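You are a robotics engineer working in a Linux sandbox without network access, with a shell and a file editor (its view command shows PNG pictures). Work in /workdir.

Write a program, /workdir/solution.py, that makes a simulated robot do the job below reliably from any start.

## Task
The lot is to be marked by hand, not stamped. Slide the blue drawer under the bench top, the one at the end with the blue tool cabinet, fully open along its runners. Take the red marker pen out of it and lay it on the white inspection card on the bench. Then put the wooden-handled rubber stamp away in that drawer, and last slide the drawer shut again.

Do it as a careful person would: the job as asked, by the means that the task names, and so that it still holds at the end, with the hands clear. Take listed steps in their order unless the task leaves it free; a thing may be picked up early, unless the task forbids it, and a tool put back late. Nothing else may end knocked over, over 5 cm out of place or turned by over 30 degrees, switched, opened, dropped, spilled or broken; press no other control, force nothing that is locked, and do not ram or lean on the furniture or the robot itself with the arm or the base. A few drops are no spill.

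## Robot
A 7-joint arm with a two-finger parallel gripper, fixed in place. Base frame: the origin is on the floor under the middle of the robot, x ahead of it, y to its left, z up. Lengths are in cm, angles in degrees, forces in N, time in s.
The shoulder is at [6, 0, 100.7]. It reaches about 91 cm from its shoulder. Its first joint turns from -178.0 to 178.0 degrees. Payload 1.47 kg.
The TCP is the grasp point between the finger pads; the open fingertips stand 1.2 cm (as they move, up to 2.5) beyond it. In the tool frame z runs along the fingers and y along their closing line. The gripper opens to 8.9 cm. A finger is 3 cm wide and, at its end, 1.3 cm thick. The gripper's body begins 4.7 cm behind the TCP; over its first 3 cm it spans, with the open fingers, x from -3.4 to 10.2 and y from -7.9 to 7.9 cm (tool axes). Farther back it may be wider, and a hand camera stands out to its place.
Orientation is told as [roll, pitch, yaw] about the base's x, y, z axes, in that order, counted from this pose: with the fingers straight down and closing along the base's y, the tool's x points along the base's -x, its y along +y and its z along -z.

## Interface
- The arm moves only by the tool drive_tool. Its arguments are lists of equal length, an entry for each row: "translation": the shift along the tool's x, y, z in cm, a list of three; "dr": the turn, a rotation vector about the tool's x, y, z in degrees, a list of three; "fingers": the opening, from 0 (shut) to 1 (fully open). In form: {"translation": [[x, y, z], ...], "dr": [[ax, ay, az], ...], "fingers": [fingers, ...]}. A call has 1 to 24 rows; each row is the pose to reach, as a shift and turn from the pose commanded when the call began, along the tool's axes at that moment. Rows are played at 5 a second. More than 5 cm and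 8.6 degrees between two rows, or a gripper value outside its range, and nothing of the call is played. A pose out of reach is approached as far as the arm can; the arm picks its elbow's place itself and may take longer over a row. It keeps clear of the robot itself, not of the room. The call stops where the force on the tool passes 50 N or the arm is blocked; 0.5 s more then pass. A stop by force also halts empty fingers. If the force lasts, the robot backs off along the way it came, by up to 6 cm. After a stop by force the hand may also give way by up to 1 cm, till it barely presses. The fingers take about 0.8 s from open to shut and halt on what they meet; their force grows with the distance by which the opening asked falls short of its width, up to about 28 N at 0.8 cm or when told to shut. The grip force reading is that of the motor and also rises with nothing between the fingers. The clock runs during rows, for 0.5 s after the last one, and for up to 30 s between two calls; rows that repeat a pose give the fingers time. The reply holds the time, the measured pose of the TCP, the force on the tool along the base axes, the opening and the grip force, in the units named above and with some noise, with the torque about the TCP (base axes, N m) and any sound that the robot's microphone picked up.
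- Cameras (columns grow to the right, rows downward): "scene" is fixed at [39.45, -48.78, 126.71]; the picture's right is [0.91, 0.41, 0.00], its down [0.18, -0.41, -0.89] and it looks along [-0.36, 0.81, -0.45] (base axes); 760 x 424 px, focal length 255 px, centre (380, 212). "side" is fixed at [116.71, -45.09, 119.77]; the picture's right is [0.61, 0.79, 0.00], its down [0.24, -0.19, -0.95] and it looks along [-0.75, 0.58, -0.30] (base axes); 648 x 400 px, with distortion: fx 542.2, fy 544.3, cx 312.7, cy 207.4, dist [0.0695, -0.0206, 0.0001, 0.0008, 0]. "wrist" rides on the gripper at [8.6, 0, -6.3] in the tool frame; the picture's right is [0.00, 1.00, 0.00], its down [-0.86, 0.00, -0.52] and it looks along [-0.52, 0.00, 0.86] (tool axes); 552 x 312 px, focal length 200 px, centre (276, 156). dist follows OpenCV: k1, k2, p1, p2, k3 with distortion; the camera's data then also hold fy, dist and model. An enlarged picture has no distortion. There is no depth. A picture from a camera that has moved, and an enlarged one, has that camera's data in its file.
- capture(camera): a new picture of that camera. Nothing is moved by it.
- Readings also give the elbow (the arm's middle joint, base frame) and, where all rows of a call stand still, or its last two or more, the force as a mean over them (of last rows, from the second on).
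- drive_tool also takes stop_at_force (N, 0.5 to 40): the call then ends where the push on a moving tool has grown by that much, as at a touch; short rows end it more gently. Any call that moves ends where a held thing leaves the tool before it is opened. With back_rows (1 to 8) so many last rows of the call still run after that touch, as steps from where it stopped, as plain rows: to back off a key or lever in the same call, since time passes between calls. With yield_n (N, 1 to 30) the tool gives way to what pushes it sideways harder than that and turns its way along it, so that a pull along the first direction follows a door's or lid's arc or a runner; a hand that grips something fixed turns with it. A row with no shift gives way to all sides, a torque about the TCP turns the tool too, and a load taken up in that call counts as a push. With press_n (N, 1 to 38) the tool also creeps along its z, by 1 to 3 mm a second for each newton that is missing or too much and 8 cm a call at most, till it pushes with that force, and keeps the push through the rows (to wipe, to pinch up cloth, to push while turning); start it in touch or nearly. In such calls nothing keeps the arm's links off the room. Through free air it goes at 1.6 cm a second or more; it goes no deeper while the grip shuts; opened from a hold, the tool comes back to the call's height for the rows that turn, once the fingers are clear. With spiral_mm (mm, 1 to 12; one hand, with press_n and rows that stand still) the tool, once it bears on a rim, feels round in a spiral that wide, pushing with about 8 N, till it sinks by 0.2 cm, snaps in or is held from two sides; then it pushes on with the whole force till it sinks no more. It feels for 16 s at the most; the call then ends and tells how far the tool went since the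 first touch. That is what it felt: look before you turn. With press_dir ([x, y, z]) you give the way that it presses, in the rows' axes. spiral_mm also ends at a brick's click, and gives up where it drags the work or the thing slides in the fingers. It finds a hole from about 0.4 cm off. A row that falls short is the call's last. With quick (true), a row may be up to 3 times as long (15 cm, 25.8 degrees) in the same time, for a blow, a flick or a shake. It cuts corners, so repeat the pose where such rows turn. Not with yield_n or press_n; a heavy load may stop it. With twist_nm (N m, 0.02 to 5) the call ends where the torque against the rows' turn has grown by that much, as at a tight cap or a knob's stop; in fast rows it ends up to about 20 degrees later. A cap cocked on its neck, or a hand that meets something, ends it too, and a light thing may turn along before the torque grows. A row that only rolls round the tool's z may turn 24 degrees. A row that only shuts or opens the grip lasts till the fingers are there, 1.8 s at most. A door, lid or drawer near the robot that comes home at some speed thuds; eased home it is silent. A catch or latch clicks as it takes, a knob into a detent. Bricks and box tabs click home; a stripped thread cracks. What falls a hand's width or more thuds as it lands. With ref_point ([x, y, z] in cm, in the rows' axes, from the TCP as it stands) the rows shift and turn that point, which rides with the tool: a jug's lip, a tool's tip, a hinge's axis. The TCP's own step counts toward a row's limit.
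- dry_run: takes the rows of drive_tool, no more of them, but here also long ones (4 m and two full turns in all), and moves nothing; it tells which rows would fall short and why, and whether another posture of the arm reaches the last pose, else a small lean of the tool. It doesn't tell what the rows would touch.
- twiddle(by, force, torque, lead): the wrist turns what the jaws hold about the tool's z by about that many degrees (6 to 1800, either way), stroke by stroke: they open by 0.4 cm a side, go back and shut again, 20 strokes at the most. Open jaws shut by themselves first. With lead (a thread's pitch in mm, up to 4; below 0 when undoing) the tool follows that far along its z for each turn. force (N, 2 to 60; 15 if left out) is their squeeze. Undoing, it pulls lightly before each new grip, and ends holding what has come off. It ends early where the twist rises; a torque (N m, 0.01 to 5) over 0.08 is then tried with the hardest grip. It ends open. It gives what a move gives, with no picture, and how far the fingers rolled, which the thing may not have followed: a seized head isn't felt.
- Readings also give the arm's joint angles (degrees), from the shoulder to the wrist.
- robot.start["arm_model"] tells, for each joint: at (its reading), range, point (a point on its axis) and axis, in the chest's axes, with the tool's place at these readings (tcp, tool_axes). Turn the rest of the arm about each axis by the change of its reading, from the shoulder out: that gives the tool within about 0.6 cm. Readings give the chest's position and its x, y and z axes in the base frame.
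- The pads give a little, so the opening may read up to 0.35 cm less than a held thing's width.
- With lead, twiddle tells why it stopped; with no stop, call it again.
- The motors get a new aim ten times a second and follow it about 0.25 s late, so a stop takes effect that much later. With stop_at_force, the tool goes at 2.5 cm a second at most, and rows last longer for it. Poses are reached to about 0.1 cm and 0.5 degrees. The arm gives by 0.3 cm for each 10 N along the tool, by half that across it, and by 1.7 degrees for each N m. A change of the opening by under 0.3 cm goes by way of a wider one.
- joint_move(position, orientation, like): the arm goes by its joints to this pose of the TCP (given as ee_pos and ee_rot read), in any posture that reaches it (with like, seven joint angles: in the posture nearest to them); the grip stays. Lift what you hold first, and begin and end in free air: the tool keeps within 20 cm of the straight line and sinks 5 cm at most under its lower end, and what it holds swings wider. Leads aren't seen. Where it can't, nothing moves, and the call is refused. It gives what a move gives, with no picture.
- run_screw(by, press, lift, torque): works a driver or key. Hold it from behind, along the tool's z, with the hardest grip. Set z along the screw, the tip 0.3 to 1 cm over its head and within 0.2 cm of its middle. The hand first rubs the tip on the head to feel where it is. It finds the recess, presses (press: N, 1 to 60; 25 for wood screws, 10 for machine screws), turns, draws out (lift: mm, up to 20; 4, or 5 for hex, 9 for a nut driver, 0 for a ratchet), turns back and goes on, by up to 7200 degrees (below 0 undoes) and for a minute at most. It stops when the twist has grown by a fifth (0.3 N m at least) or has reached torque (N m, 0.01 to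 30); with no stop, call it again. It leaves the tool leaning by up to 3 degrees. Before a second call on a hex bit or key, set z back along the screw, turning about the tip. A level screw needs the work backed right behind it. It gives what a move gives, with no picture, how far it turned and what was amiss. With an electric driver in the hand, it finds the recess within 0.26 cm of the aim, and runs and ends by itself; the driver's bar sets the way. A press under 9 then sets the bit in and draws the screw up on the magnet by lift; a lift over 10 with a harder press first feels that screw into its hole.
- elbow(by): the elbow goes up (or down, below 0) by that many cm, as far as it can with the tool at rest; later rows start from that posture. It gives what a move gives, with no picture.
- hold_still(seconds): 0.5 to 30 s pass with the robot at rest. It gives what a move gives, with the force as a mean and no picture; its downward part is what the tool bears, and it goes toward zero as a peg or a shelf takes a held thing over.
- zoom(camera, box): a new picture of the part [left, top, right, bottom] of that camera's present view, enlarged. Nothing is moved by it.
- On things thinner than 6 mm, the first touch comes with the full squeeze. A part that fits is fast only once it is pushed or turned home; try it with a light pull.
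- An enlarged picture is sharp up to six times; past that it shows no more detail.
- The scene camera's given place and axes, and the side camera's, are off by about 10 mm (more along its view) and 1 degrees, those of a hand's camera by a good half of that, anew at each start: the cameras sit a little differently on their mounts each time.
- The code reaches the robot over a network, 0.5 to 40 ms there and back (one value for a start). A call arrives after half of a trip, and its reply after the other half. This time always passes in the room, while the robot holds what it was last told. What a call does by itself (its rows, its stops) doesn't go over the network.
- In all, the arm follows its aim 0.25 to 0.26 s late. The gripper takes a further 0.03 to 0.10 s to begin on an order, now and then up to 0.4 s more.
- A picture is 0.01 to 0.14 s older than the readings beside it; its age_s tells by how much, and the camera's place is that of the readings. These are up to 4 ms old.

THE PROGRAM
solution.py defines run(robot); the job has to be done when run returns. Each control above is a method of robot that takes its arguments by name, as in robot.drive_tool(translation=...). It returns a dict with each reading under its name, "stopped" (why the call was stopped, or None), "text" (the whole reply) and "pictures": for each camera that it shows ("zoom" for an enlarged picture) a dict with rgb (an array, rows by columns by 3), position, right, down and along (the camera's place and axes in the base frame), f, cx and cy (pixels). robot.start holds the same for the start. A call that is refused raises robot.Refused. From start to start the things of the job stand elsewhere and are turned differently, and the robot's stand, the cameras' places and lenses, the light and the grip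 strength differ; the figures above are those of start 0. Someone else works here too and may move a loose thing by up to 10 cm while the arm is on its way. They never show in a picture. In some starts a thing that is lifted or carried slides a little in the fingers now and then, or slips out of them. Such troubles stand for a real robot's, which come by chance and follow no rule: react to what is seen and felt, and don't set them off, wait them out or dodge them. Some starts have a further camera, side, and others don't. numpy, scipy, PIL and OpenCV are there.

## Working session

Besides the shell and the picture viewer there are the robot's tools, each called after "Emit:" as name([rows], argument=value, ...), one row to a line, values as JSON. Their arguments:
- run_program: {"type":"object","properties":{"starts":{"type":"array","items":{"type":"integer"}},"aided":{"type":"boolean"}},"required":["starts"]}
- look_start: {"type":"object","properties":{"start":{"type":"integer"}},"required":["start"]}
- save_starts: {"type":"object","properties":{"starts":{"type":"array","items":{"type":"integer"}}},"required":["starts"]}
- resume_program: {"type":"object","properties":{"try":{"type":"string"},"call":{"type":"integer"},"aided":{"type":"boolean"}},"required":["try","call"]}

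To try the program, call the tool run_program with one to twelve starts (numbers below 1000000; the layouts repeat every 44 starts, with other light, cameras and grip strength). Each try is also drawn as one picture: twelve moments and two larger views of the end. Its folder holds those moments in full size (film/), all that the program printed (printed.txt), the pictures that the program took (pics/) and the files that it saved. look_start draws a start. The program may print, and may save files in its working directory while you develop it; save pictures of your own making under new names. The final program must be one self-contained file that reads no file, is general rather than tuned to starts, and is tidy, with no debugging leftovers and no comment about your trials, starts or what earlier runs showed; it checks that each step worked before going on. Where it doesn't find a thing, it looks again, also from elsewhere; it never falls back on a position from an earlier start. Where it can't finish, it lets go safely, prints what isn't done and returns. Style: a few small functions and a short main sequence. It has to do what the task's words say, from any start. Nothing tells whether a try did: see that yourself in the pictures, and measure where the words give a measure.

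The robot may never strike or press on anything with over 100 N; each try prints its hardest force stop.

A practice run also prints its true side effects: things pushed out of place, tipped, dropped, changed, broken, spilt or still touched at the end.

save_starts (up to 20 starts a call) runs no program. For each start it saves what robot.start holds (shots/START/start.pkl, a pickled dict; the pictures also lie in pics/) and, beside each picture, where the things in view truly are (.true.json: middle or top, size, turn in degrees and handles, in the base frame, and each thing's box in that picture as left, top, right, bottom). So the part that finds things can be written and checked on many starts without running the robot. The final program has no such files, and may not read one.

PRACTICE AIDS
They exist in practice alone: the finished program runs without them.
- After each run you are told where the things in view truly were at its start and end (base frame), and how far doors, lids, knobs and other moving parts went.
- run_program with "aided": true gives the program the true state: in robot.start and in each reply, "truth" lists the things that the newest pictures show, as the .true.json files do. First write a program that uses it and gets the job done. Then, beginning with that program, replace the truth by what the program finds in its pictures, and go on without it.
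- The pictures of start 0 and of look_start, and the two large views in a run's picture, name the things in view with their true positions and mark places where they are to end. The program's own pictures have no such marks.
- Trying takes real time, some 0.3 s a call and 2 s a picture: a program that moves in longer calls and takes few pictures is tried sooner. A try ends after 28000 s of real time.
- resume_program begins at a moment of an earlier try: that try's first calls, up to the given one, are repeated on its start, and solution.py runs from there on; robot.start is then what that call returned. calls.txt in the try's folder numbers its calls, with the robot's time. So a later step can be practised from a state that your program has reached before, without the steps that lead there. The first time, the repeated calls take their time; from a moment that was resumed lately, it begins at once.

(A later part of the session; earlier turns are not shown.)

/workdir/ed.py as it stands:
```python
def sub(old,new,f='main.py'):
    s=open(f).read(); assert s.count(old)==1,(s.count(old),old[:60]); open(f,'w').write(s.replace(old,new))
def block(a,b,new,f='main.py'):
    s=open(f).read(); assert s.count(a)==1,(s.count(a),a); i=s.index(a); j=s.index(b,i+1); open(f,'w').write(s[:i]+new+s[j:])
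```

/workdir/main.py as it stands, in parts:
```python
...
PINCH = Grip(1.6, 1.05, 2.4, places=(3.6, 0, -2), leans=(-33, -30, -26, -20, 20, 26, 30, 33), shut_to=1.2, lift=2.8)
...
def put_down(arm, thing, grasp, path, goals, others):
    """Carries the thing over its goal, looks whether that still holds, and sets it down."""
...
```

```bash
cd /workdir && sed -n 420,860p main.py
```

```text
        """The corners of the working part of the bench top, or of the open part of the drawer's floor."""
        return ((-56, EDGE_Y), (36.5, 55)) if level == BENCH_Z else ((-WALL_X, WALL_Y - self.out), (WALL_X, EDGE_Y))

    def over(self, level, points):
        (low, high), flat = self.extent(level), self.local(points)[..., :2]
        return ((flat > low) & (flat < high)).all(-1)

    def level_seen(self, picture):
        """For each pixel the level at which it looks: the bench top, the inside of the drawer, or 0."""
        pixels = np.indices(picture["rgb"].shape[:2])[::-1].transpose(1, 2, 0)
        top = ground(picture, pixels, BENCH_Z)
        into = self.over(FLOOR_Z, ground(picture, pixels, 80.5)) & (self.local(top)[..., 1] < EDGE_Y)
        return np.where(self.over(BENCH_Z, top), BENCH_Z, np.where(into, FLOOR_Z, 0))

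    def distance(self, points, besides=None):
        """Distance from the furniture and, with a margin, from the job's things on the bench top."""
        wall = WALL_Y - self.out
        top, cabinet = ((-150, EDGE_Y, 80.5), (42, 80, BENCH_Z)), ((45, -5, 0), (130, 80, 100))
        crowded_parts = ((-150, 52, 80), (42, 80, 110)), ((-150, 25, 80), (-65, 80, 102))
        drawer = (((-24, wall - 2.75, 65), (24, wall - 0.65, 80.5)), ((-23, wall - 2, 65), (23, wall, 79)),
                  ((-26, wall, 65), (-WALL_X, 50, 79)), ((WALL_X, wall, 65), (26, 50, 79)),
                  ((-23, wall, 65), (23, 50, FLOOR_Z)))
        nearest = box_distance(self.local(points), [top, cabinet, *crowded_parts, *drawer])
        for thing in self.things:
            if thing is not besides and thing.shape and thing.level == BENCH_Z:
                nearest = np.minimum(nearest, 0.8 * thing.distance(points) - 0.6)
        return nearest

    def room(self, level, points, besides):
        """Level distance of the points from whatever else lies on that level."""
        others = self.clutter[level][besides.distance(self.clutter[level]) > 0.3]
        return spatial.cKDTree(others[:, :2]).query(points[..., :2])[0]


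def bench_inward(pictures):
    """The level direction into the bench, square to its edges and grain, and how clearly it stands out."""
    ends, lengths = [], []
    for picture in pictures:
        lines = cv2.createLineSegmentDetector().detect(cv2.cvtColor(picture["rgb"], cv2.COLOR_RGB2GRAY))[0]
        lines = np.zeros((0, 2, 2)) if lines is None else lines.reshape(-1, 2, 2)
        ends.append(ground(picture, lines, BENCH_Z))
        lengths.append(np.linalg.norm(lines[:, 1] - lines[:, 0], axis=1))
    ends, lengths = np.concatenate(ends), np.concatenate(lengths)
    angles, middles = bearing(ends[:, 1] - ends[:, 0]), ends.mean(1) - SHOULDER
    tried = np.arange(0, 180, 0.05)
    weights = lengths ** 1.5 * (np.linalg.norm(middles, axis=1) < 130)
    votes = np.exp(-((angles - tried[:, None] + 90) % 180 - 90) ** 2 / 2) * weights
    totals = votes.sum(1)
    best = totals.argmax()
    inward = heading(tried[best] + 90)
    rival = totals[np.abs((tried - tried[best] + 90) % 180 - 90) > 10].max()
    return inward * (1 if votes[best] @ middles @ inward > 0 else -1), totals[best] / (rival + 1)


def find_handles(picture, inward):
    """The middles of short bright bars on a blue front with the wooden top above them, the clearest first."""
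    ahead = Bench(picture["position"], inward)
    grid, blue = ahead.grid((-90, 8), (90, 100), HANDLE_Z, 0.2), blueness(picture)

    def strip(x, y, z, length):
        return cv2.blur(np.nan_to_num(sample(picture, blue, grid + ahead.frame[:3, :3] @ [x, y, z])), (length * 5, 1))

    front = np.min([strip(-5, 3, 1.5, 8), strip(5, 3, 1.5, 8), strip(-14, 0, 0, 4), strip(14, 0, 0, 4),
                    strip(0, 0, -2, 16)], 0)
    others = np.max([strip(-6, 0, 0, 6), strip(0, 0, 0, 6), strip(6, 0, 0, 6), strip(0, EDGE_Y, 8.5, 40)], 0)
    score = np.where(front > 0.1, front - others, 0)
    peaks = (score == ndimage.maximum_filter(score, 75)) & (score > 0.09)
    return grid[peaks][np.argsort(-score[peaks])]


def grain_marks(picture, bench):
    """Marks in the wood of the bench top: their places, pixels and descriptions."""
    grid = bench.grid((-70, 3), (38, 42), BENCH_Z, 0.15)
    flat = sample(picture, picture["rgb"].mean(2), grid)
    marks, looks = cv2.SIFT_create(1500, contrastThreshold=0.005).detectAndCompute(
        np.uint8(np.nan_to_num(flat)), cv2.erode(np.uint8(np.isfinite(flat)), np.ones((9, 9))))
    places = grid[0, 0] + 0.15 * np.reshape([mark.pt for mark in marks], (-1, 2)) @ [bench.right, bench.inward]
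    return places, project(picture, places), looks


def mount_error(pictures, bench):
    """The shift and turn of the hand camera that makes the bench top agree in all pictures, and its uncertainty."""
    marked = [(picture, *grain_marks(picture, bench)) for picture in pictures]
    pairs = []
    for (one, places, pixels, looks), (other, places2, pixels2, looks2) in itertools.combinations(marked, 2):
        if min(len(places), len(places2)) > 10:
            near = spatial.distance.cdist(places, places2) < 4
            found = cv2.BFMatcher().knnMatch(looks, looks2, 2, mask=np.uint8(near))
            same = np.array([(match[0].queryIdx, match[0].trainIdx) for match in found
                             if len(match) == 2 and match[0].distance < min(250, 0.7 * match[1].distance)])
            if len(same) > 10:
                pairs.append((one, other, pixels[same[:, 0]], pixels2[same[:, 1]]))

    def misses(error):
        return np.concatenate([error / 20] + [(ground(corrected(one, error), pixels, BENCH_Z)
                                               - ground(corrected(other, error), pixels2, BENCH_Z))[:, :2].ravel()
                                              for one, other, pixels, pixels2 in pairs])

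    error = np.zeros(6)
    for scale in (1, 0.3, 0.1):
        result = optimize.least_squares(misses, error, loss="cauchy", f_scale=scale)
        error = result.x
    return error, 0.1 * np.sqrt(np.linalg.inv(result.jac.T @ result.jac).diagonal()[:3].max())


# ---------------------------------------------------------------- the loose things

def rings(*profile):
    """Points on level circles, each given by its radius and height."""
    return np.array([radius * heading(angle) + z * UP for radius, z in profile for angle in range(0, 360, 30)])


def ridges(begin, end):
    """Points along the upper half of a lying rod as thick as the marker."""
    return np.array([(x, y, z) for x in np.linspace(begin, end, 7) for y, z in ((-0.65, 1.2), (0, 1.65), (0.65, 1.2))])


def outline(length, width, height):
    return box_edges((-length / 2, -width / 2, height), (length / 2, width / 2, height), 1.0)


@dataclass
class Grip:
    """A way to grip a thing and carry it."""
    width: float            # of the thing, as the fingers read it
    height: float
    opening: float
    places: tuple = (0,)    # along the thing, the best first
    yaws: tuple = (0, 180)
    leans: tuple = (0,)     # toward one of the fingers
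    shut_to: float = 0      # an opening near the width gives a light grip
    lift: float = 3.8


@dataclass(eq=False)
class Shape:
    """One way in which a thing rests, in a frame on its support."""
    size: tuple
    marks: list             # (colour, weight, points that show that colour); the first is searched for
    detail: float = 9       # pixels to the centimetre that it takes to see the marks
    grip: Grip = None

    @property
    def box(self):
        return np.multiply(self.size, (-0.5, -0.5, 0)), np.multiply(self.size, (0.5, 0.5, 1))

    @property
    def corners(self):
        return dots(*zip(*self.box))


@dataclass(eq=False)
class Thing:
    """A loose thing: its possible shapes, the likeliest first, how it was last seen and how it is being gripped."""
    name: str
    shapes: list
    levels: tuple = (BENCH_Z, FLOOR_Z)
    shape: Shape = None
    frame: np.ndarray = None
    grip: Grip = None
    failed_grips: tuple = ()
    set_down: bool = True   # false if it last fell from the fingers

    @property
    def place(self):
        return self.frame[:3, 3]

    @property
    def level(self):
        return BENCH_Z if self.place[2] > 80 else FLOOR_Z

    def distance(self, points):
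        return box_distance((points - self.place) @ self.frame[:3, :3], [self.shape.box])


CARD = Shape((12.7, 7.6, 0.2), [("paper", 0.3, dots((-4, -2, 0, 2, 4), (-2, 0, 2), [0.1])),
                                ("paper", 0.7, outline(12.2, 7.1, 0.1)), ("paper", -0.7, outline(13.5, 8.4, 0.1))])
MARKER = Shape((13.5, 2.0, 1.8), [("red", 0.55, ridges(2.3, 6.4)), ("red", 0.2, ridges(-6.5, -6.2)),
                                  ("red", -0.4, outline(7, 3.4, 1.2) + 4.4 * X), ("white", 0.35, ridges(-5.6, 1.6)),
                                  ("white", -0.12, dots(np.arange(-5, 2), (-1.4, 1.4), [0.9]))],
               grip=Grip(1.85, 0.9, 3.0, places=(0, -2, 2, -4, 4), leans=(-10, -5, 0, 5, 10)))
PINCH = Grip(1.6, 1.05, 2.4, places=(3.6, 0, -2), leans=(-33, -30, -26, -20, 20, 26, 30, 33), shut_to=1.2, lift=2.8)
KNOB = rings((0.45, 3.0), (0.8, 4.8), (1.25, 6.4), (0.6, 7.4))
BLOCK, BAND = np.r_[outline(5.4, 2.2, 1.7), outline(3.6, 1.0, 1.7)], rings((1.4, 6.7), (1.42, 7.0))
STAMP = Shape((6.2, 3.2, 7.8), [("stamp", 0.35, KNOB), ("stamp", 0.35, BLOCK), ("purple", 0.6, BAND),
                                ("purple", -0.5, rings((0.8, 7.6))), ("stamp", -0.7, rings((4.4, 1), (2.4, 6.4)))],
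              detail=20, grip=Grip(3.1, 6.2, 5.8, yaws=tuple(range(0, 360, 20))))


def toppled(width, height, slope):
    """The stamp lying on its knob and on one side of its block, which then is this wide and high."""
    frame = pose((2.3, 0, 1.55), turn(Y, 90 + slope) @ turn(UP, 90 * (width > height))) @ pose(-6.3 * UP)
    handle = apply(frame, rings((0.45, 3.0), (0.8, 4.8), (1.2, 6.0)))
    beside = np.r_[dots((0.5, 2, 3.5), (-2.1, 2.1), [1.5]),
                   dots((-3.5, -2.5), (-width / 2 - 0.6, width / 2 + 0.6), [height / 2])]
    marks = [("stamp", 0.4, apply(frame, KNOB)), ("stamp", 0.3, apply(frame, outline(5.8, 2.8, 1.1))),
             ("purple", 0.4, apply(frame, outline(5.6, 2.6, 0.2))), ("purple", -0.4, handle),
             ("stamp", -0.5, beside), ("stamp", -0.2, dots([4.5], (-1, 0, 1), [1.5]))]
    return Shape((7.8, width, height), marks, detail=20, grip=Grip(3.1, 1.55, 5.0, places=(2.3,), leans=(-10, 0, 10)))


STAMP_SHAPES = [STAMP, toppled(6.2, 3.2, 0), toppled(3.2, 6.2, 18)]


def silhouettes(picture, bodies):
    """The pixels that these convex bodies may cover."""
    mask = np.zeros(picture["rgb"].shape[:2], np.uint8)
    for corners in bodies:
        if len(corners):
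            pixels = np.int32(np.clip(project(picture, corners), -5000, 5000).round())
            cv2.fillConvexPoly(mask, cv2.convexHull(pixels), 1)
    return cv2.dilate(mask, np.ones((5, 5))) > 0


def hidden(picture, arm):
    """The pixels that the hand and what it holds may cover."""
    half, tip = max(0, arm.gap) / 2, finger_reach(arm.gap)
    finger = np.r_[dots((-1.6, 1.6), (half - 0.1, half + 0.9), [tip + 0.1]), dots([1.6], [half + 1.5], [tip - 1.3]),
                   dots((-1.6, 1.6), (half - 0.1, half + 2), [-2.6])]
    parts = finger, finger * [1, -1, 1], dots([1.6], (-half - 3.5, half + 3.5), (-2.6, -5)), arm.load
    return silhouettes(picture, [apply(arm.tool, part) for part in parts])


def colour_maps(picture, arm):
    """How well each pixel matches the things' colours, judged against the bench top; not a number where unknown."""
    bench, shade = arm.bench, np.log(cv2.GaussianBlur(np.float32(picture["rgb"]), (0, 0), 0.6) + 6)
    covered = hidden(picture, arm)
    levels = np.where(covered, 0, bench.level_seen(picture))
    if bench.wood is None:
        bench.wood = np.median(shade[levels == BENCH_Z], 0)
    red, green, blue = (shade - bench.wood).transpose(2, 0, 1)
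    unusual = np.dstack([shade.min(2), red - green, green - blue])
    for level in np.unique(levels):
        unusual[levels == level] -= np.median(unusual[levels == level], 0)
    span = min(255, int(8 * picture["f"] / max(10, picture["position"][2] - 80)) * 2 + 1)
    grain = np.where((levels == BENCH_Z) & (np.abs(red - green) < 0.15), red - green, 0)
    orange = red - green - (cv2.medianBlur(np.uint8(grain * 800 + 128), span) - 128.0) / 800
    varnish = ramp(orange, 0.01, 0.08) * ramp(orange, 0.4, 0.28) * ramp(green - blue, 0.55, 0.4)
    purple = (ramp(1.5 * red - 2.5 * green + blue, 0.15, 0.35) * ramp(blue - green, 0.0, 0.15)
              * ramp(red - green, 0.4, 0.28))
    maps = {"red": ramp(red - green, 0.25, 0.6) * ramp(green - blue, 0.2, 0.0),
            "white": ramp(unusual[..., 0], 0.1, 0.6),
            "paper": ramp(blue - red, 0.2, 0.42) * ramp(red, -0.3, 0.0) * ramp(blue - red, 1.0, 0.8),
            "stamp": np.maximum(purple, varnish),
            "clutter": (np.abs(unusual) > [0.7, 0.16, 0.22]).any(2), "level": levels}
    maps = {colour: np.where(levels > 0, values, np.nan) for colour, values in maps.items()}
    return dict(maps, purple=np.where(covered, np.nan, purple))


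def note_clutter(picture, maps, bench, things):
    """Renews, for the parts in sight, the points where something other than these things lies."""
    other = maps["clutter"] * ~silhouettes(picture, [apply(thing.frame, thing.shape.corners) for thing in things])
    for level, known in bench.clutter.items():
        grid = bench.grid(*bench.extent(level), level + 0.5, 0.3)
        if grid.size:
            new, old = (np.abs(sample(picture, maps["level"], points) - level) < 0.1 for points in (grid, known))
            bench.clutter[level] = np.r_[known[~old], grid[new & (sample(picture, other, grid) > 0.5)]]


def fit(picture, maps, shape, spots):
    """How well (about 0 to 1) the shape matches the picture somewhere on these spots, and in which frame."""
    def frames(trials):
        result = np.tile(np.eye(4), (len(trials), 1, 1))
        result[:, :3, :3] = spun(trials[:, 3:] * UP)
        result[:, :3, 3] = trials[:, :3] - result[:, :3, :3] @ key
        return result

    def scores(trials):
        placed = frames(trials)
        return sum(weight * np.nan_to_num(sample(picture, maps[colour], apply(placed, points)), nan=0.3).mean(1)
                   for colour, weight, points in shape.marks)

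    colour, _, points = shape.marks[0]
    key = points.mean(0) * [1, 1, 0]
    match = np.nan_to_num(sample(picture, maps[colour], spots[:, None] + points - key)).mean(1)
    trials = np.array([[*spot, yaw] for spot in spots[np.argsort(-match)[:min(400, (match > 0.15).sum())]]
                       for yaw in range(0, 360, 15)])
    if not len(trials):
        return 0, None
    dice = np.random.default_rng(0)
    for spread in (1, 1, 0.7, 0.5, 0.3, 0.2, 0.1):
        kept = trials[np.argsort(-scores(trials))[:30]]
        trials = np.r_[kept, kept.repeat(20, 0) + spread * dice.normal(size=(20 * len(kept), 4)) * [0.5, 0.5, 0, 6]]
    final = scores(trials)
    return final.max(), frames(trials)[final.argmax()]


def well_seen(picture, shape, frames):
    """Whether the shape, in these frames, is seen from steeply enough above and lies within the picture."""
    corners = apply(frames, 0.8 * shape.corners)
    pixels = project(picture, corners)
    steep = unit(picture["position"] - corners)[..., 2].mean(-1) > 0.5
    return steep & ((pixels > 0) & (pixels < picture["rgb"].shape[1::-1])).all((-1, -2))


def best_match(picture, maps, bench, thing):
    """The score, shape and frame of the thing's best match on the bench top or in the drawer."""
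    best = (0, None, None)
    for level in thing.levels:
        grid = bench.grid(*bench.extent(level), level, 1.0).reshape(-1, 3)
        grid = grid[~(np.abs(sample(picture, maps["level"], grid) - level) > 1)] if len(grid) else grid
        grid = grid[unit(picture["position"] - grid)[:, 2] > 0.45]
        for rank, shape in enumerate(thing.shapes) if len(grid) else ():
            score, frame = fit(picture, maps, shape, grid)
            score -= 0.1 * (rank > 0)
            if score > best[0] and bench.over(level, frame[:3, 3]) and well_seen(picture, shape, frame):
                best = (score, shape, frame)
    return best


def convincing(thing, shape, frame):
    """The score that a match needs: less where the thing last was, more far from there."""
    if thing.shape is None:
        return 0.55
    distance = np.linalg.norm(frame[:3, 3] - thing.place)
    return 0.45 if distance < 1 and shape is thing.shape else 0.55 if distance < 13 else 0.62


def look(arm, *things):
    """Takes a picture from where the hand is; tells which of the things it shows, and notes their places."""
    picture, seen = arm.photo(), set()
    maps = colour_maps(picture, arm)
    for thing in things:
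        score, shape, frame = best_match(picture, maps, arm.bench, thing)
        zoom = shape.detail * np.linalg.norm(frame[:3, 3] - picture["position"]) / picture["f"] if score > 0.28 else 0
        if zoom > 1.5:
            detail = arm.close_up(picture, frame[:3, 3] + shape.size[2] / 2 * UP, min(zoom, 5))
            score, shape, frame = best_match(detail, colour_maps(detail, arm), arm.bench, thing)
        if shape and score > convincing(thing, shape, frame):
            thing.shape, thing.frame = shape, frame
            thing.shapes.sort(key=lambda other: other is not shape)
            seen.add(thing)
    note_clutter(picture, maps, arm.bench, seen)
    return seen


# Where the hand camera is and what it looks at, in the bench's frame.
DRAWER_VIEWS = [((0, -21, 108), (0, -25, FLOOR_Z)), ((-6, -14, 102), (-4, -12, FLOOR_Z)),
                ((8, -24, 102), (4, -29, FLOOR_Z))]
TOP_VIEWS = [((x, y - 18, 122), (x, y, BENCH_Z))
             for x, y in ((-10, 20), (-32, 20), (12, 22), (-25, 36), (-10, 8), (5, 36))]


def locate(arm, *things):
    """Looks for the things from here, where they last were, into the drawer and over the bench, till all are seen."""
    bench = arm.bench
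    views = [(bench.point(*eye), bench.point(*target)) for eye, target in DRAWER_VIEWS * (bench.out > 20) + TOP_VIEWS]
    missing = set(things) - look(arm, *things)
    last = [(thing.place * [1, 1, 0] + 116 * UP - 6 * bench.inward, thing.place) for thing in missing if thing.shape]
    for wide, (eye, target) in itertools.product((bench.right, bench.inward), last + views):
        if missing and arm.view(eye, target, wide):
            missing -= look(arm, *missing)
    if missing:
        raise Trouble(f"I cannot find the {missing.pop().name}")


# ---------------------------------------------------------------- finding the bench and its drawer

def bench_direction(arm, pictures):
    """Looks down around the robot till the bench's edges stand out."""
    for azimuth in (bearing(arm.tool[:3, 3] - SHOULDER), 90, 0, 45, -45, -90):
        inward, clarity = bench_inward(pictures)
        if clarity > 4:
            return inward
        ahead = heading(azimuth)
        if arm.view(SHOULDER + 42 * ahead + 22 * UP, SHOULDER + 58 * ahead - 15 * UP, np.cross(UP, ahead)):
            pictures.append(arm.photo())
    return bench_inward(pictures)[0]


def beside_cabinet(bench, pictures):
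    """Whether the pictures show that the wooden top ends just past this drawer, and the blue cabinet beyond."""
    def blue(low, high):
        grid = bench.grid(low, high, BENCH_Z, 2)
        return np.concatenate([sample(picture, blueness(picture), grid) for picture in pictures])

    top, beyond = blue((10, 4), (34, 28)), blue((52, 20), (66, 44))
    return (top < -0.12).sum() > 5 + 3 * (top > 0.1).sum() and (beyond > 0.1).sum() > 5 + (beyond <= 0.1).sum()


def find_bench(arm):
    """Finds the drawer at the cabinet's end from beside the robot; returns the pictures taken on the way."""
    pictures = [arm.photo()]
    inward = bench_direction(arm, pictures)
    right = np.cross(inward, UP)
    for aim, side in itertools.product((0, 35, -35), (36, -36)):
        eye = SHOULDER + side * right + 6 * UP
        if abs(bearing(side * right)) < 100 and arm.view(eye, eye + 50 * inward + aim * right - 32 * UP, right):
            pictures.append(arm.photo())
            for handle in find_handles(pictures[-1], inward):
                bench = Bench(handle, inward)
                if (not beside_cabinet(bench, pictures)
                        and arm.view(bench.point(10, -5, 124), bench.point(20, 22, BENCH_Z), right)):
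                    pictures.append(arm.photo())
                if beside_cabinet(bench, pictures):
                    arm.bench = bench
                    return pictures
    raise Trouble("I cannot find the drawer")


def calibrate(arm, pictures):
    """Takes pictures of the bench top from different sides till the hand camera's mount is known."""
    bench = arm.bench
    eyes = (-30, 8, 118, 60), (-12, 0, 122, 0), (-25, 14, 112, -60), (-5, 10, 115, 90), (-35, 0, 120, 0)
    for count, (x, y, z, spin) in enumerate(eyes):
        if arm.view(bench.point(x, y, z), bench.point(x, 20, BENCH_Z), turn(UP, spin) @ bench.right):
            pictures.append(arm.photo())
        error, doubt = mount_error(pictures, bench) if count else (None, np.inf)
        if doubt < 0.03:
            break
    if doubt > 0.15:
        raise Trouble("I cannot calibrate the hand camera")
    arm.mount_error = error
    bench.set_frame(bench.point(0, 0, 0), bench_inward([corrected(picture, error) for picture in pictures])[0])


def bar_middle(picture, bench, near):
    """The middle of the patch that the handle's bar covers on the blue front."""
    x, y, _ = bench.local(near)
    grid = bench.grid((x - 14, y - 1.5), (x + 14, y + 1.5), HANDLE_Z, 0.1)
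    blue = np.nan_to_num(sample(picture, blueness(picture), grid))
    bar = ramp(blue, *np.percentile(blue, 75) * np.array([0.8, 0.5]))
    row = ndimage.center_of_mass(bar[:, 80:200].sum(1))[0]
    column = ndimage.center_of_mass(bar[round(row):round(row) + 3].sum(0))[0]
    return grid[0, 0] + 0.1 * (column * bench.right + row * bench.inward)


def sight_handle(arm):
    """The middle of the shut drawer's handle, seen from close by; None if it does not show there."""
    bench = arm.bench
    for eye in ((0, -18, 99), (-8, -22, 104), (8, -16, 101), (-16, -26, 102)):
        if arm.view(bench.point(*eye), bench.point(0, 0, HANDLE_Z), bench.right):
            picture = arm.photo()
            for handle in find_handles(picture, bench.inward):
                if np.linalg.norm(handle - bench.point(0, 0, HANDLE_Z)) < 8:
                    return bar_middle(picture, bench, handle)
    return None


# ---------------------------------------------------------------- sliding the drawer
```

```bash
cd /workdir && sed -n 860,1270p main.py
```

```text
def handle_grasp(arm, goal):
    """A grasp on the handle that lasts as far toward the goal as possible: its pose, posture and reach."""
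    bench = arm.bench
    options = list(itertools.product((0, 180), (35, 42, 50, 58, 66), range(-45, 46, 15), (-5, 0, 5)))
    on_bar = np.array([pose((along, -bench.out, HANDLE_Z), turn(X, tilt) @ hand_axes(side, swing))
                       for side, tilt, swing, along in options])
    grasps = bench.frame @ backed(on_bar, 1.2)
    _, tilt, swing, along = np.transpose(options)
    awkward = (swing / 60) ** 2 + (along / 12) ** 2 + (tilt - 58) ** 2 / 2000
    free = arm.clearance(grasps, BAR_OPENING)
    costs = np.where(free > 0.1, awkward + np.maximum(0, 0.8 - free), np.inf)
    for share in (1, 0.75, 0.5, 0.25):
        reach = bench.out + share * (goal - bench.out)
        ends = shifted(grasps, (bench.out - reach) * bench.inward)
        _, index, joints = arm.model.choose(np.stack([backed(grasps, 7), grasps, ends, backed(ends, 6)], 1), costs)
        if joints is not None:
            return grasps[index], joints, reach
    raise Trouble("the drawer's handle is out of reach")


def slide_drawer(arm, goal):
    """Slides the drawer by its handle till it is felt to meet the stop at that end of its runners."""
    bench = arm.bench
    way = bench.inward * (1 if goal < bench.out else -1)
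    for _ in range(6):
        grasp, joints, reach = handle_grasp(arm, goal)
        arm.fingers(BAR_OPENING)
        if not arm.travel(joints):
            continue
        arm.line(grasp, 2, stop_at_force=6)
        arm.fingers(0, yield_n=3)
        at_stop = False
        if abs(arm.gap - BAR_WIDTH) < 0.45:
            begin = arm.tool
            arm.line(shifted(begin, max(0, abs(reach - bench.out) - 3) * way), 2, yield_n=5)
            if reach == goal:
                at_stop = not arm.line(shifted(arm.tool, 5 * way), 0.08, stop_at_force=10) and arm.gap > 0.7
            bench.out -= (arm.tool - begin)[:3, 3] @ bench.inward
        arm.fingers(BAR_OPENING)
        arm.line(backed(arm.tool, 6))
        if at_stop and abs(bench.out - goal) < 1.5:
            bench.out = goal
            return
    raise Trouble("the drawer does not slide to its stop")


def open_drawer(arm):
    handle = sight_handle(arm)
    if handle is None:
        raise Trouble("I cannot see the drawer's handle")
    arm.bench.set_frame(handle, arm.bench.inward)
    slide_drawer(arm, RUNNER_LENGTH)


def shut_drawer(arm):
    for _ in range(3):
        slide_drawer(arm, 0)
        handle = sight_handle(arm)
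        if handle is None:
            raise Trouble("I cannot see whether the drawer is shut")
        arm.bench.out = -arm.bench.local(handle)[1]
        if arm.bench.out < 0.7:
            return
    raise Trouble("the drawer does not stay shut")


# ---------------------------------------------------------------- planning a pick and a place

def grasps_on(grip):
    """Tool poses for the grip, in the thing's frame, and how awkward each is."""
    grasps, costs = [], []
    tips = np.r_[fingertips(grip.width), fingertips(grip.opening)]
    pitches = -25, -12, 0, 12, 25, 38, 48, 58
    for yaw, pitch, lean, place in itertools.product(grip.yaws, pitches, grip.leans, grip.places):
        grasp = backed(pose((place, 0, grip.height), hand_axes(yaw, pitch, lean)), 1.0)
        too_deep = max(0, -apply(grasp, tips)[:, 2].min())
        grasps.append(shifted(grasp, too_deep * pad_upward(grasp) / pad_upward(grasp)[2]))
        costs.append((pitch / 55) ** 2 + 1.2 * (lean / max(*grip.leans, 1)) ** 2 + abs(pitch * lean) / 200
                     + ((place - grip.places[0]) / 6) ** 2)
    return np.array(grasps), np.array(costs)


def tight(clearance):
    """The cost of passing something so closely."""
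    return np.where(clearance > 0.2, ramp(clearance, 1.5, 0) + 0.3 * ramp(clearance, 4, 0), np.inf)


def stretch(tools):
    """The cost of having the wrist so far from the shoulder."""
    distance = np.linalg.norm(backed(tools, 24.7)[..., :3, 3] - SHOULDER, axis=-1)
    return np.where(distance < 72, ramp(distance, 66, 72) ** 2, np.inf)


def way_in(tools):
    """The poses above the bench's height, hovering and in place, by which the hand comes to a grip."""
    hover = withdrawn(tools, 10)
    return np.stack([at_least(hover, BENCH_Z + 7), hover, tools], -3)


def crowding(bench, thing, points):
    """The cost of coming near the other things that lie beside this one with any of the low points."""
    room = np.where(points[..., 2] < thing.level + 2.5, bench.room(thing.level, points, thing), 9).min(-1)
    return 8 * ramp(room, 0.6, 0.15) + ramp(room, 1.5, 0.5)


def pick_costs(arm, thing, picks, leeway=0.0):
    """How close the hand comes to the walls and the other things when it grips in these poses."""
    opening = thing.grip.opening
    passed = np.stack([withdrawn(picks, 4), shifted(picks, 4 * UP), shifted(picks, 9 * UP)], 1)
    poses = np.concatenate([way_in(picks), passed], 1)
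    walls = tight(arm.clearance(poses, opening, thing).min(1) + leeway)
    fingers = np.concatenate([fingertips(opening) - back * UP for back in (0, 1, 2, 3)])
    tried = sum(3 * ramp(apart(picks, failed), 5, 1) for failed in thing.failed_grips)
    return walls + crowding(arm.bench, thing, apply(picks, fingers)) + stretch(picks) + tried


def carry_paths(bench, start, ends, grasps, heights):
    """Tool paths that lift a thing, carry it over the bench and the drawer only, set it down and leave it."""
    lifted, above = at_least(np.broadcast_to(start, ends.shape), heights[:, None]), at_least(ends, heights[:, None])
    a, b = bench.local(lifted[:, :3, 3]), bench.local(above[:, :3, 3])
    via, crossing = between(lifted, above, 0.5), (a[:, 1] - 3) * (b[:, 1] - 3) < 0
    edge = a[crossing] + (b - a)[crossing] * (3 - a[crossing, 1:2]) / (b - a)[crossing, 1:2]
    via[crossing, :3, 3] = apply(bench.frame, np.clip(edge, [-14, -99, 0], [14, 99, 200]))
    onward = (via - lifted)[:, :3, 3]
    lifted = shifted(lifted, onward / np.maximum(1, np.linalg.norm(onward, axis=1, keepdims=True)))
    tools = np.stack([lifted, via, above, ends], 1) @ grasps[:, None]
    return np.concatenate([tools, withdrawn(tools[:, -1:], 8)], 1)


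def carry_costs(arm, thing, grasps, paths):
    """How close the hand and the thing come to anything on these paths."""
    shares = (0.0, 0.25, 0.5, 0.75)
    tools = np.stack([between(paths[:, leg], paths[:, leg + 1], share) for leg in range(4) for share in shares], 1)
    body = apply(tools[:, :13] @ np.linalg.inv(grasps)[:, None], outline(*thing.shape.size[:2], 1.8))
    return tight(np.minimum(arm.clearance(tools, thing.grip.opening, thing).min(1),
                            arm.bench.distance(body, thing).min((1, 2))))


def plan_move(arm, thing, goals, held=None):
    """The best grasp, carrying path and first posture that take the thing to one of the goals, or None."""
    ends, end_costs = goals
    if held is None:
        start, (grasps, costs) = thing.frame, grasps_on(thing.grip)
        costs = costs + pick_costs(arm, thing, start @ grasps)
    else:
        start, grasps, costs = arm.tool @ np.linalg.inv(held), held[None], np.zeros(1)
    spin = np.linalg.norm(spin_between(start, ends), axis=1)
    way = np.linalg.norm(ends[:, :2, 3] - start[:2, 3], axis=1)
    guesses = (costs[:, None] + end_costs + spin / 250 + way / 100 + 0.6 * ramp(way + spin / 6, 0, 3)
               + stretch(ends @ grasps[:, None]))[..., None] + [0, 0.4]
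    order, best = np.argsort(guesses, None)[:np.isfinite(guesses).sum()], (np.inf, None)
    for batch in np.split(order, range(250, len(order), 250))[:12] if len(order) else ():
        if best[0] < guesses.flat[batch[0]] + 0.8:
            break
        which, end, high = np.unravel_index(batch, guesses.shape)
        heights = np.maximum(thing.level, ends[end, 2, 3]) + thing.grip.lift * (1 + 1.3 * high)
        paths = carry_paths(arm.bench, start, ends[end], grasps[which], heights)
        lead = way_in(start @ grasps[which]) if held is None else np.broadcast_to(arm.tool, paths[:, :1].shape)
        total, index, joints = arm.model.choose(np.concatenate([lead, paths], 1),
                                                guesses.flat[batch] + carry_costs(arm, thing, grasps[which], paths),
                                                None if held is None else arm.joints)
        if total < best[0]:
            best = (total, (grasps[which[index]], paths[index], joints))
    return best[1]


def spots(places, costs, yaws):
    """Goal frames at these places in each of the yaws, with their costs."""
    frames = np.array([pose(place, turn(UP, yaw)) for place in places for yaw in yaws]).reshape(-1, 4, 4)
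    return frames, np.repeat(costs, len(yaws))


def bench_spots(bench, thing):
    """Free places on the bench top, in easy reach, where the thing can be put down and gripped afresh."""
    places = bench.grid((-36, 11), (24, 26), BENCH_Z, 6).reshape(-1, 3)
    reach, room = np.linalg.norm(places - SHOULDER, axis=1), bench.room(BENCH_Z, places, thing)
    costs = np.abs(reach - 58) / 25 + 3 * ramp(room, 9, 4)
    best = np.argsort(costs)[:8]
    frames, costs = spots(places[best], costs[best], range(0, 360, 30))
    sideways = np.cross(frames[:, :3, 0], unit((frames[:, :3, 3] - SHOULDER) * [1, 1, 0]))[:, 2]
    return frames, costs + 3.5 + sideways ** 2


def card_spots(card):
    """The middle of the card, best along its length."""
    yaws = np.arange(0, 360, 15)
    frames, _ = spots([card.place + 0.1 * UP], [0], yaws + bearing(card.frame[:3, 0]))
    return frames, np.sin(np.radians(yaws)) ** 2


def drawer_spots(bench, thing):
    """Places on the drawer's floor, best where the thing has most room from the walls and the other things."""
    (left, front), (right, back) = bench.extent(FLOOR_Z)
    places = bench.grid((left + 6, front + 6), (right - 5, back - 6), FLOOR_Z, 2.5).reshape(-1, 3)
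    frames, _ = spots(places, np.zeros(len(places)), range(0, 360, 30))
    rim = apply(frames, outline(*thing.shape.size[:2], 8))
    room = np.minimum(bench.room(FLOOR_Z, rim, thing), bench.distance(rim, thing) - 2.5).min(1)
    return frames, 3 * ramp(room, 4, 0) ** 2


# ---------------------------------------------------------------- picking and placing

def holding(arm, grip):
    return arm.gap > grip.shut_to + 0.45 * (grip.width - grip.shut_to)


def close_on(arm, grip):
    """Shuts the fingers; for a light grip they first come near the thing and sink as deep as that lets them."""
    if grip.shut_to:
        arm.fingers(grip.width + 0.2)
        arm.line(withdrawn(arm.tool, -0.6), 0.06, stop_at_force=1.5)
    arm.fingers(grip.shut_to)
    return holding(arm, grip) and abs(arm.gap - grip.width) < 0.48


def pick_up(arm, thing, grasp, joints):
    """Comes over the thing, looks again and grips it; returns the grasp that it has, or None."""
    shape, frame, planned = thing.shape, thing.frame, thing.frame @ grasp
    arm.fingers(thing.grip.opening)
    if not (arm.travel(joints) and arm.line(withdrawn(planned, 10)) and look(arm, thing) and thing.shape is shape):
        thing.failed_grips += (planned,)
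    else:
        pick = shifted(planned, thing.place - frame[:3, 3]) if shape is STAMP else thing.frame @ grasp
        if apart(planned, pick) < 2.5 and np.isfinite(pick_costs(arm, thing, pick[None], leeway=0.25)[0]):
            arm.line(withdrawn(pick, 10))
            arm.line(withdrawn(pick, -0.35), 0.5, stop_at_force=2)
            if arm.tool[2, 3] < pick[2, 3] + 0.7:
                if close_on(arm, thing.grip):
                    return np.linalg.inv(thing.frame) @ pick
                arm.fingers(thing.grip.opening)
            thing.failed_grips += (pick,)
            thing.shapes.sort(key=lambda other: other is shape)
            arm.line(withdrawn(arm.tool, 10), 2)
    arm.line(at_least(arm.tool, BENCH_Z + 7))
    return None


def carry(arm, thing, path):
    """Moves the thing along the path; tells whether it got to the end in the fingers."""
    for goal in path:
        for _ in range(3):
            if apart(arm.tool, goal) > 0.3 and holding(arm, thing.grip):
                arm.line(goal, 2.5)
        if not holding(arm, thing.grip) or apart(arm.tool, goal) > 2.5:
            return False
    return True


def lower(arm):
    """Goes straight down till what the hand holds touches something."""
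    arm.line(at_least(shifted(arm.tool, -30 * UP), FLOOR_Z), 0.4, stop_at_force=3)


def let_go(arm, opening):
    arm.fingers(opening)
    arm.load = np.zeros((0, 3))
    arm.line(withdrawn(arm.tool, 8), 2)
    arm.line(at_least(arm.tool, BENCH_Z + 9))


def put_down(arm, thing, grasp, path, goals, others):
    """Carries the thing over its goal, looks whether that still holds, and sets it down."""
    arm.load = apply(np.linalg.inv(grasp), thing.shape.corners)
    for attempt in range(5):
        plan = plan_move(arm, thing, goals(), grasp)
        path = path if plan is None else plan[1]
        if attempt and (apart(arm.tool, path[2]) < 2.5 or attempt == 4):
            if carry(arm, thing, [path[2], shifted(path[3], 2.5 * UP)]):
                thing.frame = path[3] @ np.linalg.inv(grasp)
            break
        if not carry(arm, thing, path[:3]):
            break
        look(arm, *others)
    if holding(arm, thing.grip):
        lower(arm)
    thing.set_down = holding(arm, thing.grip)
    let_go(arm, thing.grip.opening)


def move(arm, thing, grip, goals, others):
    """Makes one attempt to take the thing to one of the goals with this grip; tells whether there was a way."""
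    thing.grip = grip
    plan = plan_move(arm, thing, goals())
    if plan is not None:
        grasp = pick_up(arm, thing, plan[0], plan[2])
        if grasp is not None:
            put_down(arm, thing, grasp, plan[1], goals, others)
    return plan is not None


def difficulty(arm, thing, grip):
    """How awkward the easiest grasp of that kind is, with the walls and the other things around."""
    thing.grip = grip
    grasps, costs = grasps_on(grip)
    return (costs + pick_costs(arm, thing, thing.frame @ grasps)).min()


def roll_strokes(arm, marker):
    """Paths of the shut fingertips that come down on the marker and roll it to its freer side, and their costs."""
    along, across = marker.frame[:3, :2].T
    sides = apply(marker.frame, np.array([dots(range(-6, 7), [side], [6]) for side in (2, -2)]))
    room = np.minimum(arm.bench.distance(sides, marker), arm.bench.room(FLOOR_Z, sides, marker) + 1).clip(max=4).mean(1)
    way, paths, costs = across * (1 if room[0] > room[1] else -1), [], []
    options = itertools.product((0, 180), (0, 4, 8, 12, 16), (-5, -3, 0, 3), np.arange(-0.8, 1.1, 0.2))
    for side, lean, place, lead in options:
        tip = turn(np.cross(UP, way), lean)
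        contact = marker.place + 0.87 * UP + place * along + tip @ (0.87 * UP - lead * way)
        touch = backed(pose(contact, tip @ hand_axes(bearing(way) + side)), finger_reach(0))
        paths.append([*way_in(touch), shifted(touch, (lead + 1.25) * (way + tip @ way))])
        costs.append((lean / 12) ** 2 + place / 10 - 2 * lead)
    paths = np.array(paths)
    return paths, costs + tight(arm.clearance(paths, 0, marker).min(1))


def roll_aside(arm, marker):
    """Rolls the marker a little way out of its corner; tells whether there was a way."""
    paths, costs = roll_strokes(arm, marker)
    _, index, joints = arm.model.choose(paths, costs)
    if joints is None:
        return False
    (touch, end), planned = paths[index, 2:], marker.frame
    arm.fingers(0)
    hovering = arm.travel(joints) and arm.line(withdrawn(touch, 8))
    if hovering and look(arm, marker) and apart(planned, marker.frame) < 1.2:
        arm.line(withdrawn(touch, -0.4), 0.4, stop_at_force=2)
        if abs(arm.tool[2, 3] - touch[2, 3]) < 0.6:
            arm.fingers(0, press_n=3)
            arm.line(shifted(arm.tool, (end - touch)[:3, 3]), 0.25, stop_at_force=3)
            arm.line(shifted(arm.tool, 0.6 * UP), 0.1)
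    let_go(arm, 0)
    return True


def make_room(arm, marker):
    """Gets the marker away from what is beside it in the drawer; tells whether there was a way.

    It is pinched with the hand leaning away and set down where the drawer has most room, or else rolled.
    """
    return (difficulty(arm, marker, PINCH) < 4 and move(arm, marker, PINCH, lambda: drawer_spots(arm.bench, marker), [])
            or roll_aside(arm, marker))


def bring(arm, thing, goals, is_there, others):
    """Picks and places the thing, if need be by way of the bench top, till it is seen set down where it belongs."""
    def all_goals():
        return tuple(np.concatenate(part) for part in zip(goals(), bench_spots(arm.bench, thing)))

    for attempt in range(16):
        locate(arm, thing)
        if is_there() and (thing.set_down or attempt > 5 or difficulty(arm, thing, thing.shape.grip) > 4):
            return
        in_drawer = thing.shape is MARKER and thing.level == FLOOR_Z
        if in_drawer and attempt % 6 < 5 and difficulty(arm, thing, MARKER.grip) > 2.6 and make_room(arm, thing):
            continue
        if not (move(arm, thing, thing.shape.grip, all_goals, others) or in_drawer and make_room(arm, thing)):
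            break
    locate(arm, thing)
    if not is_there():
        raise Trouble(f"I cannot get the {thing.name} to its place")


def lay_marker(arm, marker, card, stamp):
    def on_card():
        if marker.level != BENCH_Z:
            return False
        locate(arm, card)
        return (np.abs((marker.place - card.place) @ card.frame[:3, :2]) < (3.0, 2.0)).all()

    bring(arm, marker, lambda: card_spots(card), on_card, [card, stamp])


def put_stamp_away(arm, stamp):
    bring(arm, stamp, lambda: drawer_spots(arm.bench, stamp), lambda: stamp.level == FLOOR_Z, [])


def give_up(arm):
    """Sets down whatever the hand holds, opens it and lifts it clear."""
    if len(arm.load):
        lower(arm)
    if len(arm.load) or arm.opening == 0:
        let_go(arm, min(FULL_GAP, arm.gap + 1.5))


def run(robot):
    arm = Arm(robot)
    card = Thing("card", [CARD], levels=(BENCH_Z,))
    marker, stamp = Thing("marker", [MARKER]), Thing("stamp", list(STAMP_SHAPES))
    to_do = ["open the drawer", "lay the marker on the card", "put the stamp in the drawer", "shut the drawer"]
    try:
        calibrate(arm, find_bench(arm))
        arm.bench.things = [marker, stamp]
        locate(arm, card, stamp)
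        open_drawer(arm)
        to_do.pop(0)
        lay_marker(arm, marker, card, stamp)
        to_do.pop(0)
        put_stamp_away(arm, stamp)
        to_do[0] = "see that the marker is still on the card"
        lay_marker(arm, marker, card, stamp)
        to_do.pop(0)
        shut_drawer(arm)
        print("The job is done.")
    except (Trouble, robot.Refused) as reason:
        give_up(arm)
        print(f"Stopped because {reason}. Not done: {', '.join(to_do)}.")
```

```bash
cd /workdir && cp main.py main_v6.py && python3 - <<'E'
from ed import *
sub('''        if grasp is not None:
            put_down(arm, thing, grasp, plan[1], goals, others)
    return plan is not None''','''        if grasp is not None:
            pick = thing.frame @ grasp
            put_down(arm, thing, grasp, plan[1], goals, others)
            if grip is PINCH and not thing.set_down:
                thing.failed_grips += (pick,)
    return plan is not None''')
E
diff main_v6.py main.py; cat main.py harness.py > solution.py; cat harness.py | head -80; cat ab.sh
```

```text
1146a1147
>             pick = thing.frame @ grasp
1147a1149,1150
>             if grip is PINCH and not thing.set_down:
>                 thing.failed_grips += (pick,)


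# ================= dev harness (not part of the final program)
import pickle, time, traceback
np.set_printoptions(precision=2, suppress=True, linewidth=200)
_T = {}; _L = []; _S = {'f': 1}
_NAME = {"card": "inspection card", "marker": "marker pen", "stamp": "rubber stamp"}
def _log(*a):
    with open('log.txt', 'a') as f: print('%5.0f' % _S['arm'].reading['clock'], *a, file=f)
class _Robot:
    def __init__(s, r): s._r = r; s.start = r.start; s.Refused = r.Refused
    def __getattr__(s, n):
        def call(**k):
            try: r = getattr(s._r, n)(**k)
            except s.Refused as e:
                _log('  REFUSED', n, str(e)[:150]); raise
            for t in r.get('truth', []):
                o = _T.get(t['name']); a = _S.get('arm')
                if o and a and a.bench and t['name'] not in ('brass bush', 'washer', 'nut', 'steel parts dish', 'ruler', 'insulating tape', 'masking tape') and 'centre' in t and not len(a.load) and t['name'] != 'right bench drawer' and a.bench.out == _S.get(t['name']):
                    d = np.subtract(t['centre'], o['centre'])
                    if np.linalg.norm(d) > 0.25 and not (_S['f'] == 0 and abs(a.gap - 1.2) < .3) and (np.linalg.norm(d) < 12 or t['name'] not in ('marker pen', 'rubber stamp')): _log('  MOVED', t['name'], (d @ a.bench.frame[:3, :3]).round(1), t.get('tilt'))
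                if a and len(a.load) and t['name'] == _S.get('held') and 'ee_pos' in r:
                    tool = pose(r['ee_pos'], Rotation.from_euler('xyz', r['ee_rot'], degrees=True).as_matrix() @ FINGERS_DOWN)
                    c = (np.array(t['centre']) - tool[:3, 3]) @ tool[:3, :3]
                    if _S.get('inhand') is None: _S['inhand'] = c
                    elif np.linalg.norm(c - _S['inhand']) > 0.25 and r['finger_gap'] > .9 and _S['f'] < .15 and (n != 'drive_tool' or k['fingers'][0] < .15): _log('  SLID', t['name'][:6], _S['inhand'].round(1), (c - _S['inhand']).round(1), 'at', _loc(tool[:3, 3])); _S['inhand'] = c
                _T[t['name']] = t
                if a and a.bench: _S[t['name']] = a.bench.out
            if n == 'drive_tool' and k['fingers'][0] < .15 and (_S.get('f', 0) > .15 or 'press_n' in k or _S.get('p')): _log('  shut gap', r['finger_gap'], r['ft_force'], 'z %.2f' % r['ee_pos'][2])
            if n == 'drive_tool': _S['f'] = k['fingers'][0]; _S['p'] = 'press_n' in k
            if r.get('stopped'): _log('  stop', n, {a: b for a, b in k.items() if a not in ('translation', 'dr', 'fingers', 'like')}, str(r['stopped'])[:110], r.get('ft_force'), r.get('finger_gap'))
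            ex = [l for l in r.get('text', '').split('\n') if any(w in l.lower() for w in ('sound', 'thud', 'short', 'heard'))]
            if ex and n in ('drive_tool', 'joint_move'): _log('  text', ' / '.join(ex)[:200])
            return r
        return call
_init = Arm.__init__
def _i(s, r): _S['arm'] = s; _init(s, r)
Arm.__init__ = _i
def _loc(p): return _S['arm'].bench.local(p).round(1)
def _ori(t):
    z = t[:3, 2]; return 'tilt %.0f' % np.degrees(np.arccos(min(1, -z[2])))
_bm = best_match
def best_match(picture, maps, bench, thing):
    r = _bm(picture, maps, bench, thing); t = _T.get(_NAME[thing.name]); a = _S['arm']
    e = '' if t is None or r[2] is None else 'err %s %.0f tilt %s' % (((r[2][:3, 3] - t['centre']) @ bench.frame[:3, :2]).round(2), (bearing(r[2][:3, 0]) - t['yaw'] + 90) % 180 - 90, t['tilt'])
    _log('  see#%d' % len(_L), thing.name, 'f%.0f' % picture['f'], '%.2f' % r[0], 'FALLEN' if r[1] in STAMP_SHAPES[1:] else '', '' if r[2] is None else '%s yaw %.0f' % (_loc(r[2][:3, 3]), bearing(r[2][:3, 0] @ bench.frame[:3, :3])), e)
    _L.append(dict(picture=picture, name=thing.name, score=r[0], frame=r[2], tool=a.tool, gap=a.gap, load=a.load, out=bench.out, bench=bench.frame, wood=bench.wood, truth=t, clutter=dict(bench.clutter)))
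    return r
def _wrap(name, show):
    f = globals()[name]
    def g(*a, **k):
        t0 = time.process_time(); r = f(*a, **k); _log(name, show(r, *a, **k), '(%.0fs)' % (time.process_time() - t0)); return r
    globals()[name] = g
def _hd(r, arm):
    t = _T.get('right bench drawer'); return r if r is None or t is None else 'err %s dir %.2f' % ((r - t['handles'][0]) @ arm.bench.frame[:3, :3], (bearing(arm.bench.inward) + 22.5) % 45 - 22.5)
_wrap('sight_handle', _hd)
_bar = bar_middle
def bar_middle(p, b, n):
    _H.append((p, b.frame, n, _T.get('right bench drawer'))); pickle.dump(_H, open('handles.pkl', 'wb')); return _bar(p, b, n)
_H = []
_wrap('mount_error', lambda r, p, b: '%s doubt %.3f n%d' % (r[0], r[1], len(p)))
_wrap('bench_direction', lambda r, a, p: '%.1f n%d' % (bearing(r), len(p)))
_wrap('find_bench', lambda r, a: 'n%d shoulder %s' % (len(r), _loc(SHOULDER)))
_wrap('handle_grasp', lambda r, a, g: 'out %.1f reach %.1f %s j %s' % (a.bench.out, r[2], _ori(r[0]), r[1].round()))
_wrap('slide_drawer', lambda r, a, g: 'done')
_wrap('plan_move', lambda r, a, t, g, h=None: None if r is None else '%s %s grasp %s %s -> %s carry z %.0f' % (t.name, 'held' if h is not None else '', r[0][:3, 3].round(1), _ori(r[0]), _loc((r[1][3] @ np.linalg.inv(r[0]))[:3, 3]), (r[1][1] @ np.linalg.inv(r[0]))[2, 3]))
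_wrap('pick_up', lambda r, a, *k: '%s gap %.2f' % (r is not None, a.gap))
_wrap('carry', lambda r, a, *k: '%s gap %.2f at %s' % (r, a.gap, _loc(a.tool[:3, 3])))
_wrap('difficulty', lambda r, a, t, g: '%s %.2f' % ('pinch' if g is PINCH else 'firm', r))
_wrap('roll_aside', lambda r, a, m: '%s' % r)
_wrap('give_up', lambda r, *k: '')
_pd = put_down
def put_down(arm, thing, *a):
    _S['held'] = _NAME[thing.name]; _S['inhand'] = None; _pd(arm, thing, *a)
_run = run
def run(robot):
    try: _run(_Robot(robot))
    except Exception: _log(traceback.format_exc()); print(traceback.format_exc()[-300:])
    finally:
        pickle.dump(_L, open('looks.pkl', 'wb')); pickle.dump((_T, _S['arm'].bench and _S['arm'].bench.frame), open('things.pkl', 'wb'))
#!/bin/bash
# ab.sh RUNNO : only the unusual events
for d in runs/$1_*; do s=$(grep -h 'roll_aside\|INJECT\|pick_up False\|carry False\|MOVED\|REFUSED\|Traceback\|give_up\|stop drive_tool {}\|stop joint\|text\|plan_move None\|SLID\|pinch' $d/log.txt | sed 's/ ([0-9]*s)$//; s/^ *//; s/stop drive_tool {} stopped in row .*the held thing left.*/LEFT/; s/  */ /g; s/text heard: //; s/difficulty //' | cut -c1-90 | paste -sd'|'); echo "$(basename $d | cut -d_ -f2): $s"; done
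```

Emit:
run_program(starts=[135,113,126,130], aided=true)

```text
start 135: the program ran to its end; ended at 209 s after 111 calls; force stops 0; side effects: none; picture: runs/034_start135/film.png
truly, at the start (base frame, cm): right bench drawer middle [62.0, 51.5, 72.6], slid to 0.0 (shut 0.0, open 38.0); inspection card middle [60.3, 65.5, 85.1], turned 3.0 degrees; rubber stamp middle [46.1, 63.2, 88.9], turned 49.0 degrees
truly, at the end (base frame, cm): right bench drawer middle [62.0, 51.5, 72.6], slid to 0.0 (shut 0.0, open 38.0); marker pen middle [60.6, 65.6, 86.1], turned -132.0 degrees; inspection card middle [60.3, 65.5, 85.1], turned 3.0 degrees; rubber stamp middle [63.1, 53.3, 73.3], turned -19.0 degrees; masking tape middle [74.0, 47.0, 70.6], turned 0.0 degrees; pen middle [56.7, 49.0, 69.9], turned -8.0 degrees
truly, parts that move: right bench drawer slides from 0 (shut) to 380 (open) mm: 0 at the start, 0 to 380 on the way, 0 at the end
The job is done.

start 113: the program ran to its end; ended at 211 s after 112 calls; force stops 0; side effects: none; picture: runs/034_start113/film.png
truly, at the start (base frame, cm): right bench drawer middle [57.0, 56.5, 72.6], slid to 0.0 (shut 0.0, open 38.0); inspection card middle [45.5, 43.8, 85.1], turned -50.0 degrees; rubber stamp middle [27.8, 45.5, 88.9], turned -2.0 degrees
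truly, at the end (base frame, cm): right bench drawer middle [57.0, 56.5, 72.6], slid to -0.0 (shut 0.0, open 38.0); marker pen middle [45.5, 43.8, 86.1], turned -49.0 degrees; inspection card middle [45.5, 43.8, 85.1], turned -50.0 degrees; rubber stamp middle [45.8, 50.8, 73.3], turned -11.0 degrees; pen middle [45.0, 58.2, 69.9], turned -8.0 degrees
truly, parts that move: right bench drawer slides from 0 (shut) to 380 (open) mm: 0 at the start, 0 to 380 on the way, -0 at the end
The job is done.

start 126: the program ran to its end; ended at 274 s after 151 calls; force stops 0; side effects: none; picture: runs/034_start126/film.png
truly, at the start (base frame, cm): right bench drawer middle [80.3, -0.3, 72.6], slid to 0.0 (shut 0.0, open 38.0); inspection card middle [83.9, -16.3, 85.1], turned -120.0 degrees; rubber stamp middle [56.6, 18.3, 88.9], turned 126.0 degrees; parts scale tare button middle [48.0, 54.4, 86.9], slid to -0.0 (shut 0.0, open 0.2)
truly, at the end (base frame, cm): right bench drawer middle [80.3, -0.3, 72.6], slid to -0.0 (shut 0.0, open 38.0); marker pen middle [84.0, -16.3, 86.1], turned -148.0 degrees; inspection card middle [84.0, -16.4, 85.1], turned -120.0 degrees; rubber stamp middle [82.5, 0.3, 73.3], turned 102.0 degrees; pen middle [73.2, 3.2, 69.9], turned -53.0 degrees
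truly, parts that move: right bench drawer slides from 0 (shut) to 380 (open) mm: 0 at the start, 0 to 380 on the way, -0 at the end; parts scale tare button slides from 0 (shut) to 2 (open) mm: -0 at the start, -0 to -0 on the way, -0 at the end
The job is done.

start 130: the program ran to its end; ended at 209 s after 119 calls; force stops 0; side effects: none; picture: runs/034_start130/film.png
truly, at the start (base frame, cm): right bench drawer middle [61.5, -52.0, 72.6], slid to 0.0 (shut 0.0, open 38.0); inspection card middle [79.6, -42.6, 85.1], turned -164.0 degrees; rubber stamp middle [50.3, -43.5, 88.9], turned -152.0 degrees
truly, at the end (base frame, cm): right bench drawer middle [61.5, -52.0, 72.6], slid to 0.0 (shut 0.0, open 38.0); marker pen middle [79.7, -42.5, 86.1], turned -44.0 degrees; inspection card middle [79.7, -42.6, 85.1], turned -164.0 degrees; rubber stamp middle [60.8, -48.3, 73.3], turned -145.0 degrees; pen middle [55.4, -40.0, 69.9], turned -98.0 degrees; masking tape middle [57.0, -64.0, 70.6], turned -90.0 degrees
truly, parts that move: right bench drawer slides from 0 (shut) to 380 (open) mm: 0 at the start, 0 to 380 on the way, 0 at the end; parts scale tare button slides from 0 (shut) to 2 (open) mm: -0 at the start, -0 to -0 on the way, -0 at the end
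The job is done.
```

```bash
cd /workdir && ./ab.sh 034; cp main.py solution.py && python3 -c "import ast;ast.parse(open('solution.py').read())" && grep -n "truth\|open(\|pickle\|\.json" solution.py; python3 -m pyflakes solution.py 2>&1 | head; awk 'length>120' solution.py | wc -l
```

```text
start113: 57 pinch 1.53
start126: 54 pinch 2.51|76 LEFT|79 carry False gap 1.24 at [-12.9 -27.2 74.6]|82 pinch 3.74|91 pick_up False gap 2.45|97 pinch 5.10|117 roll_aside True|117 pinch 3.68
start130: 55 pinch 2.64|196 thud
start135: 55 pinch 1.63
python3.13: No module named pyflakes
0
```

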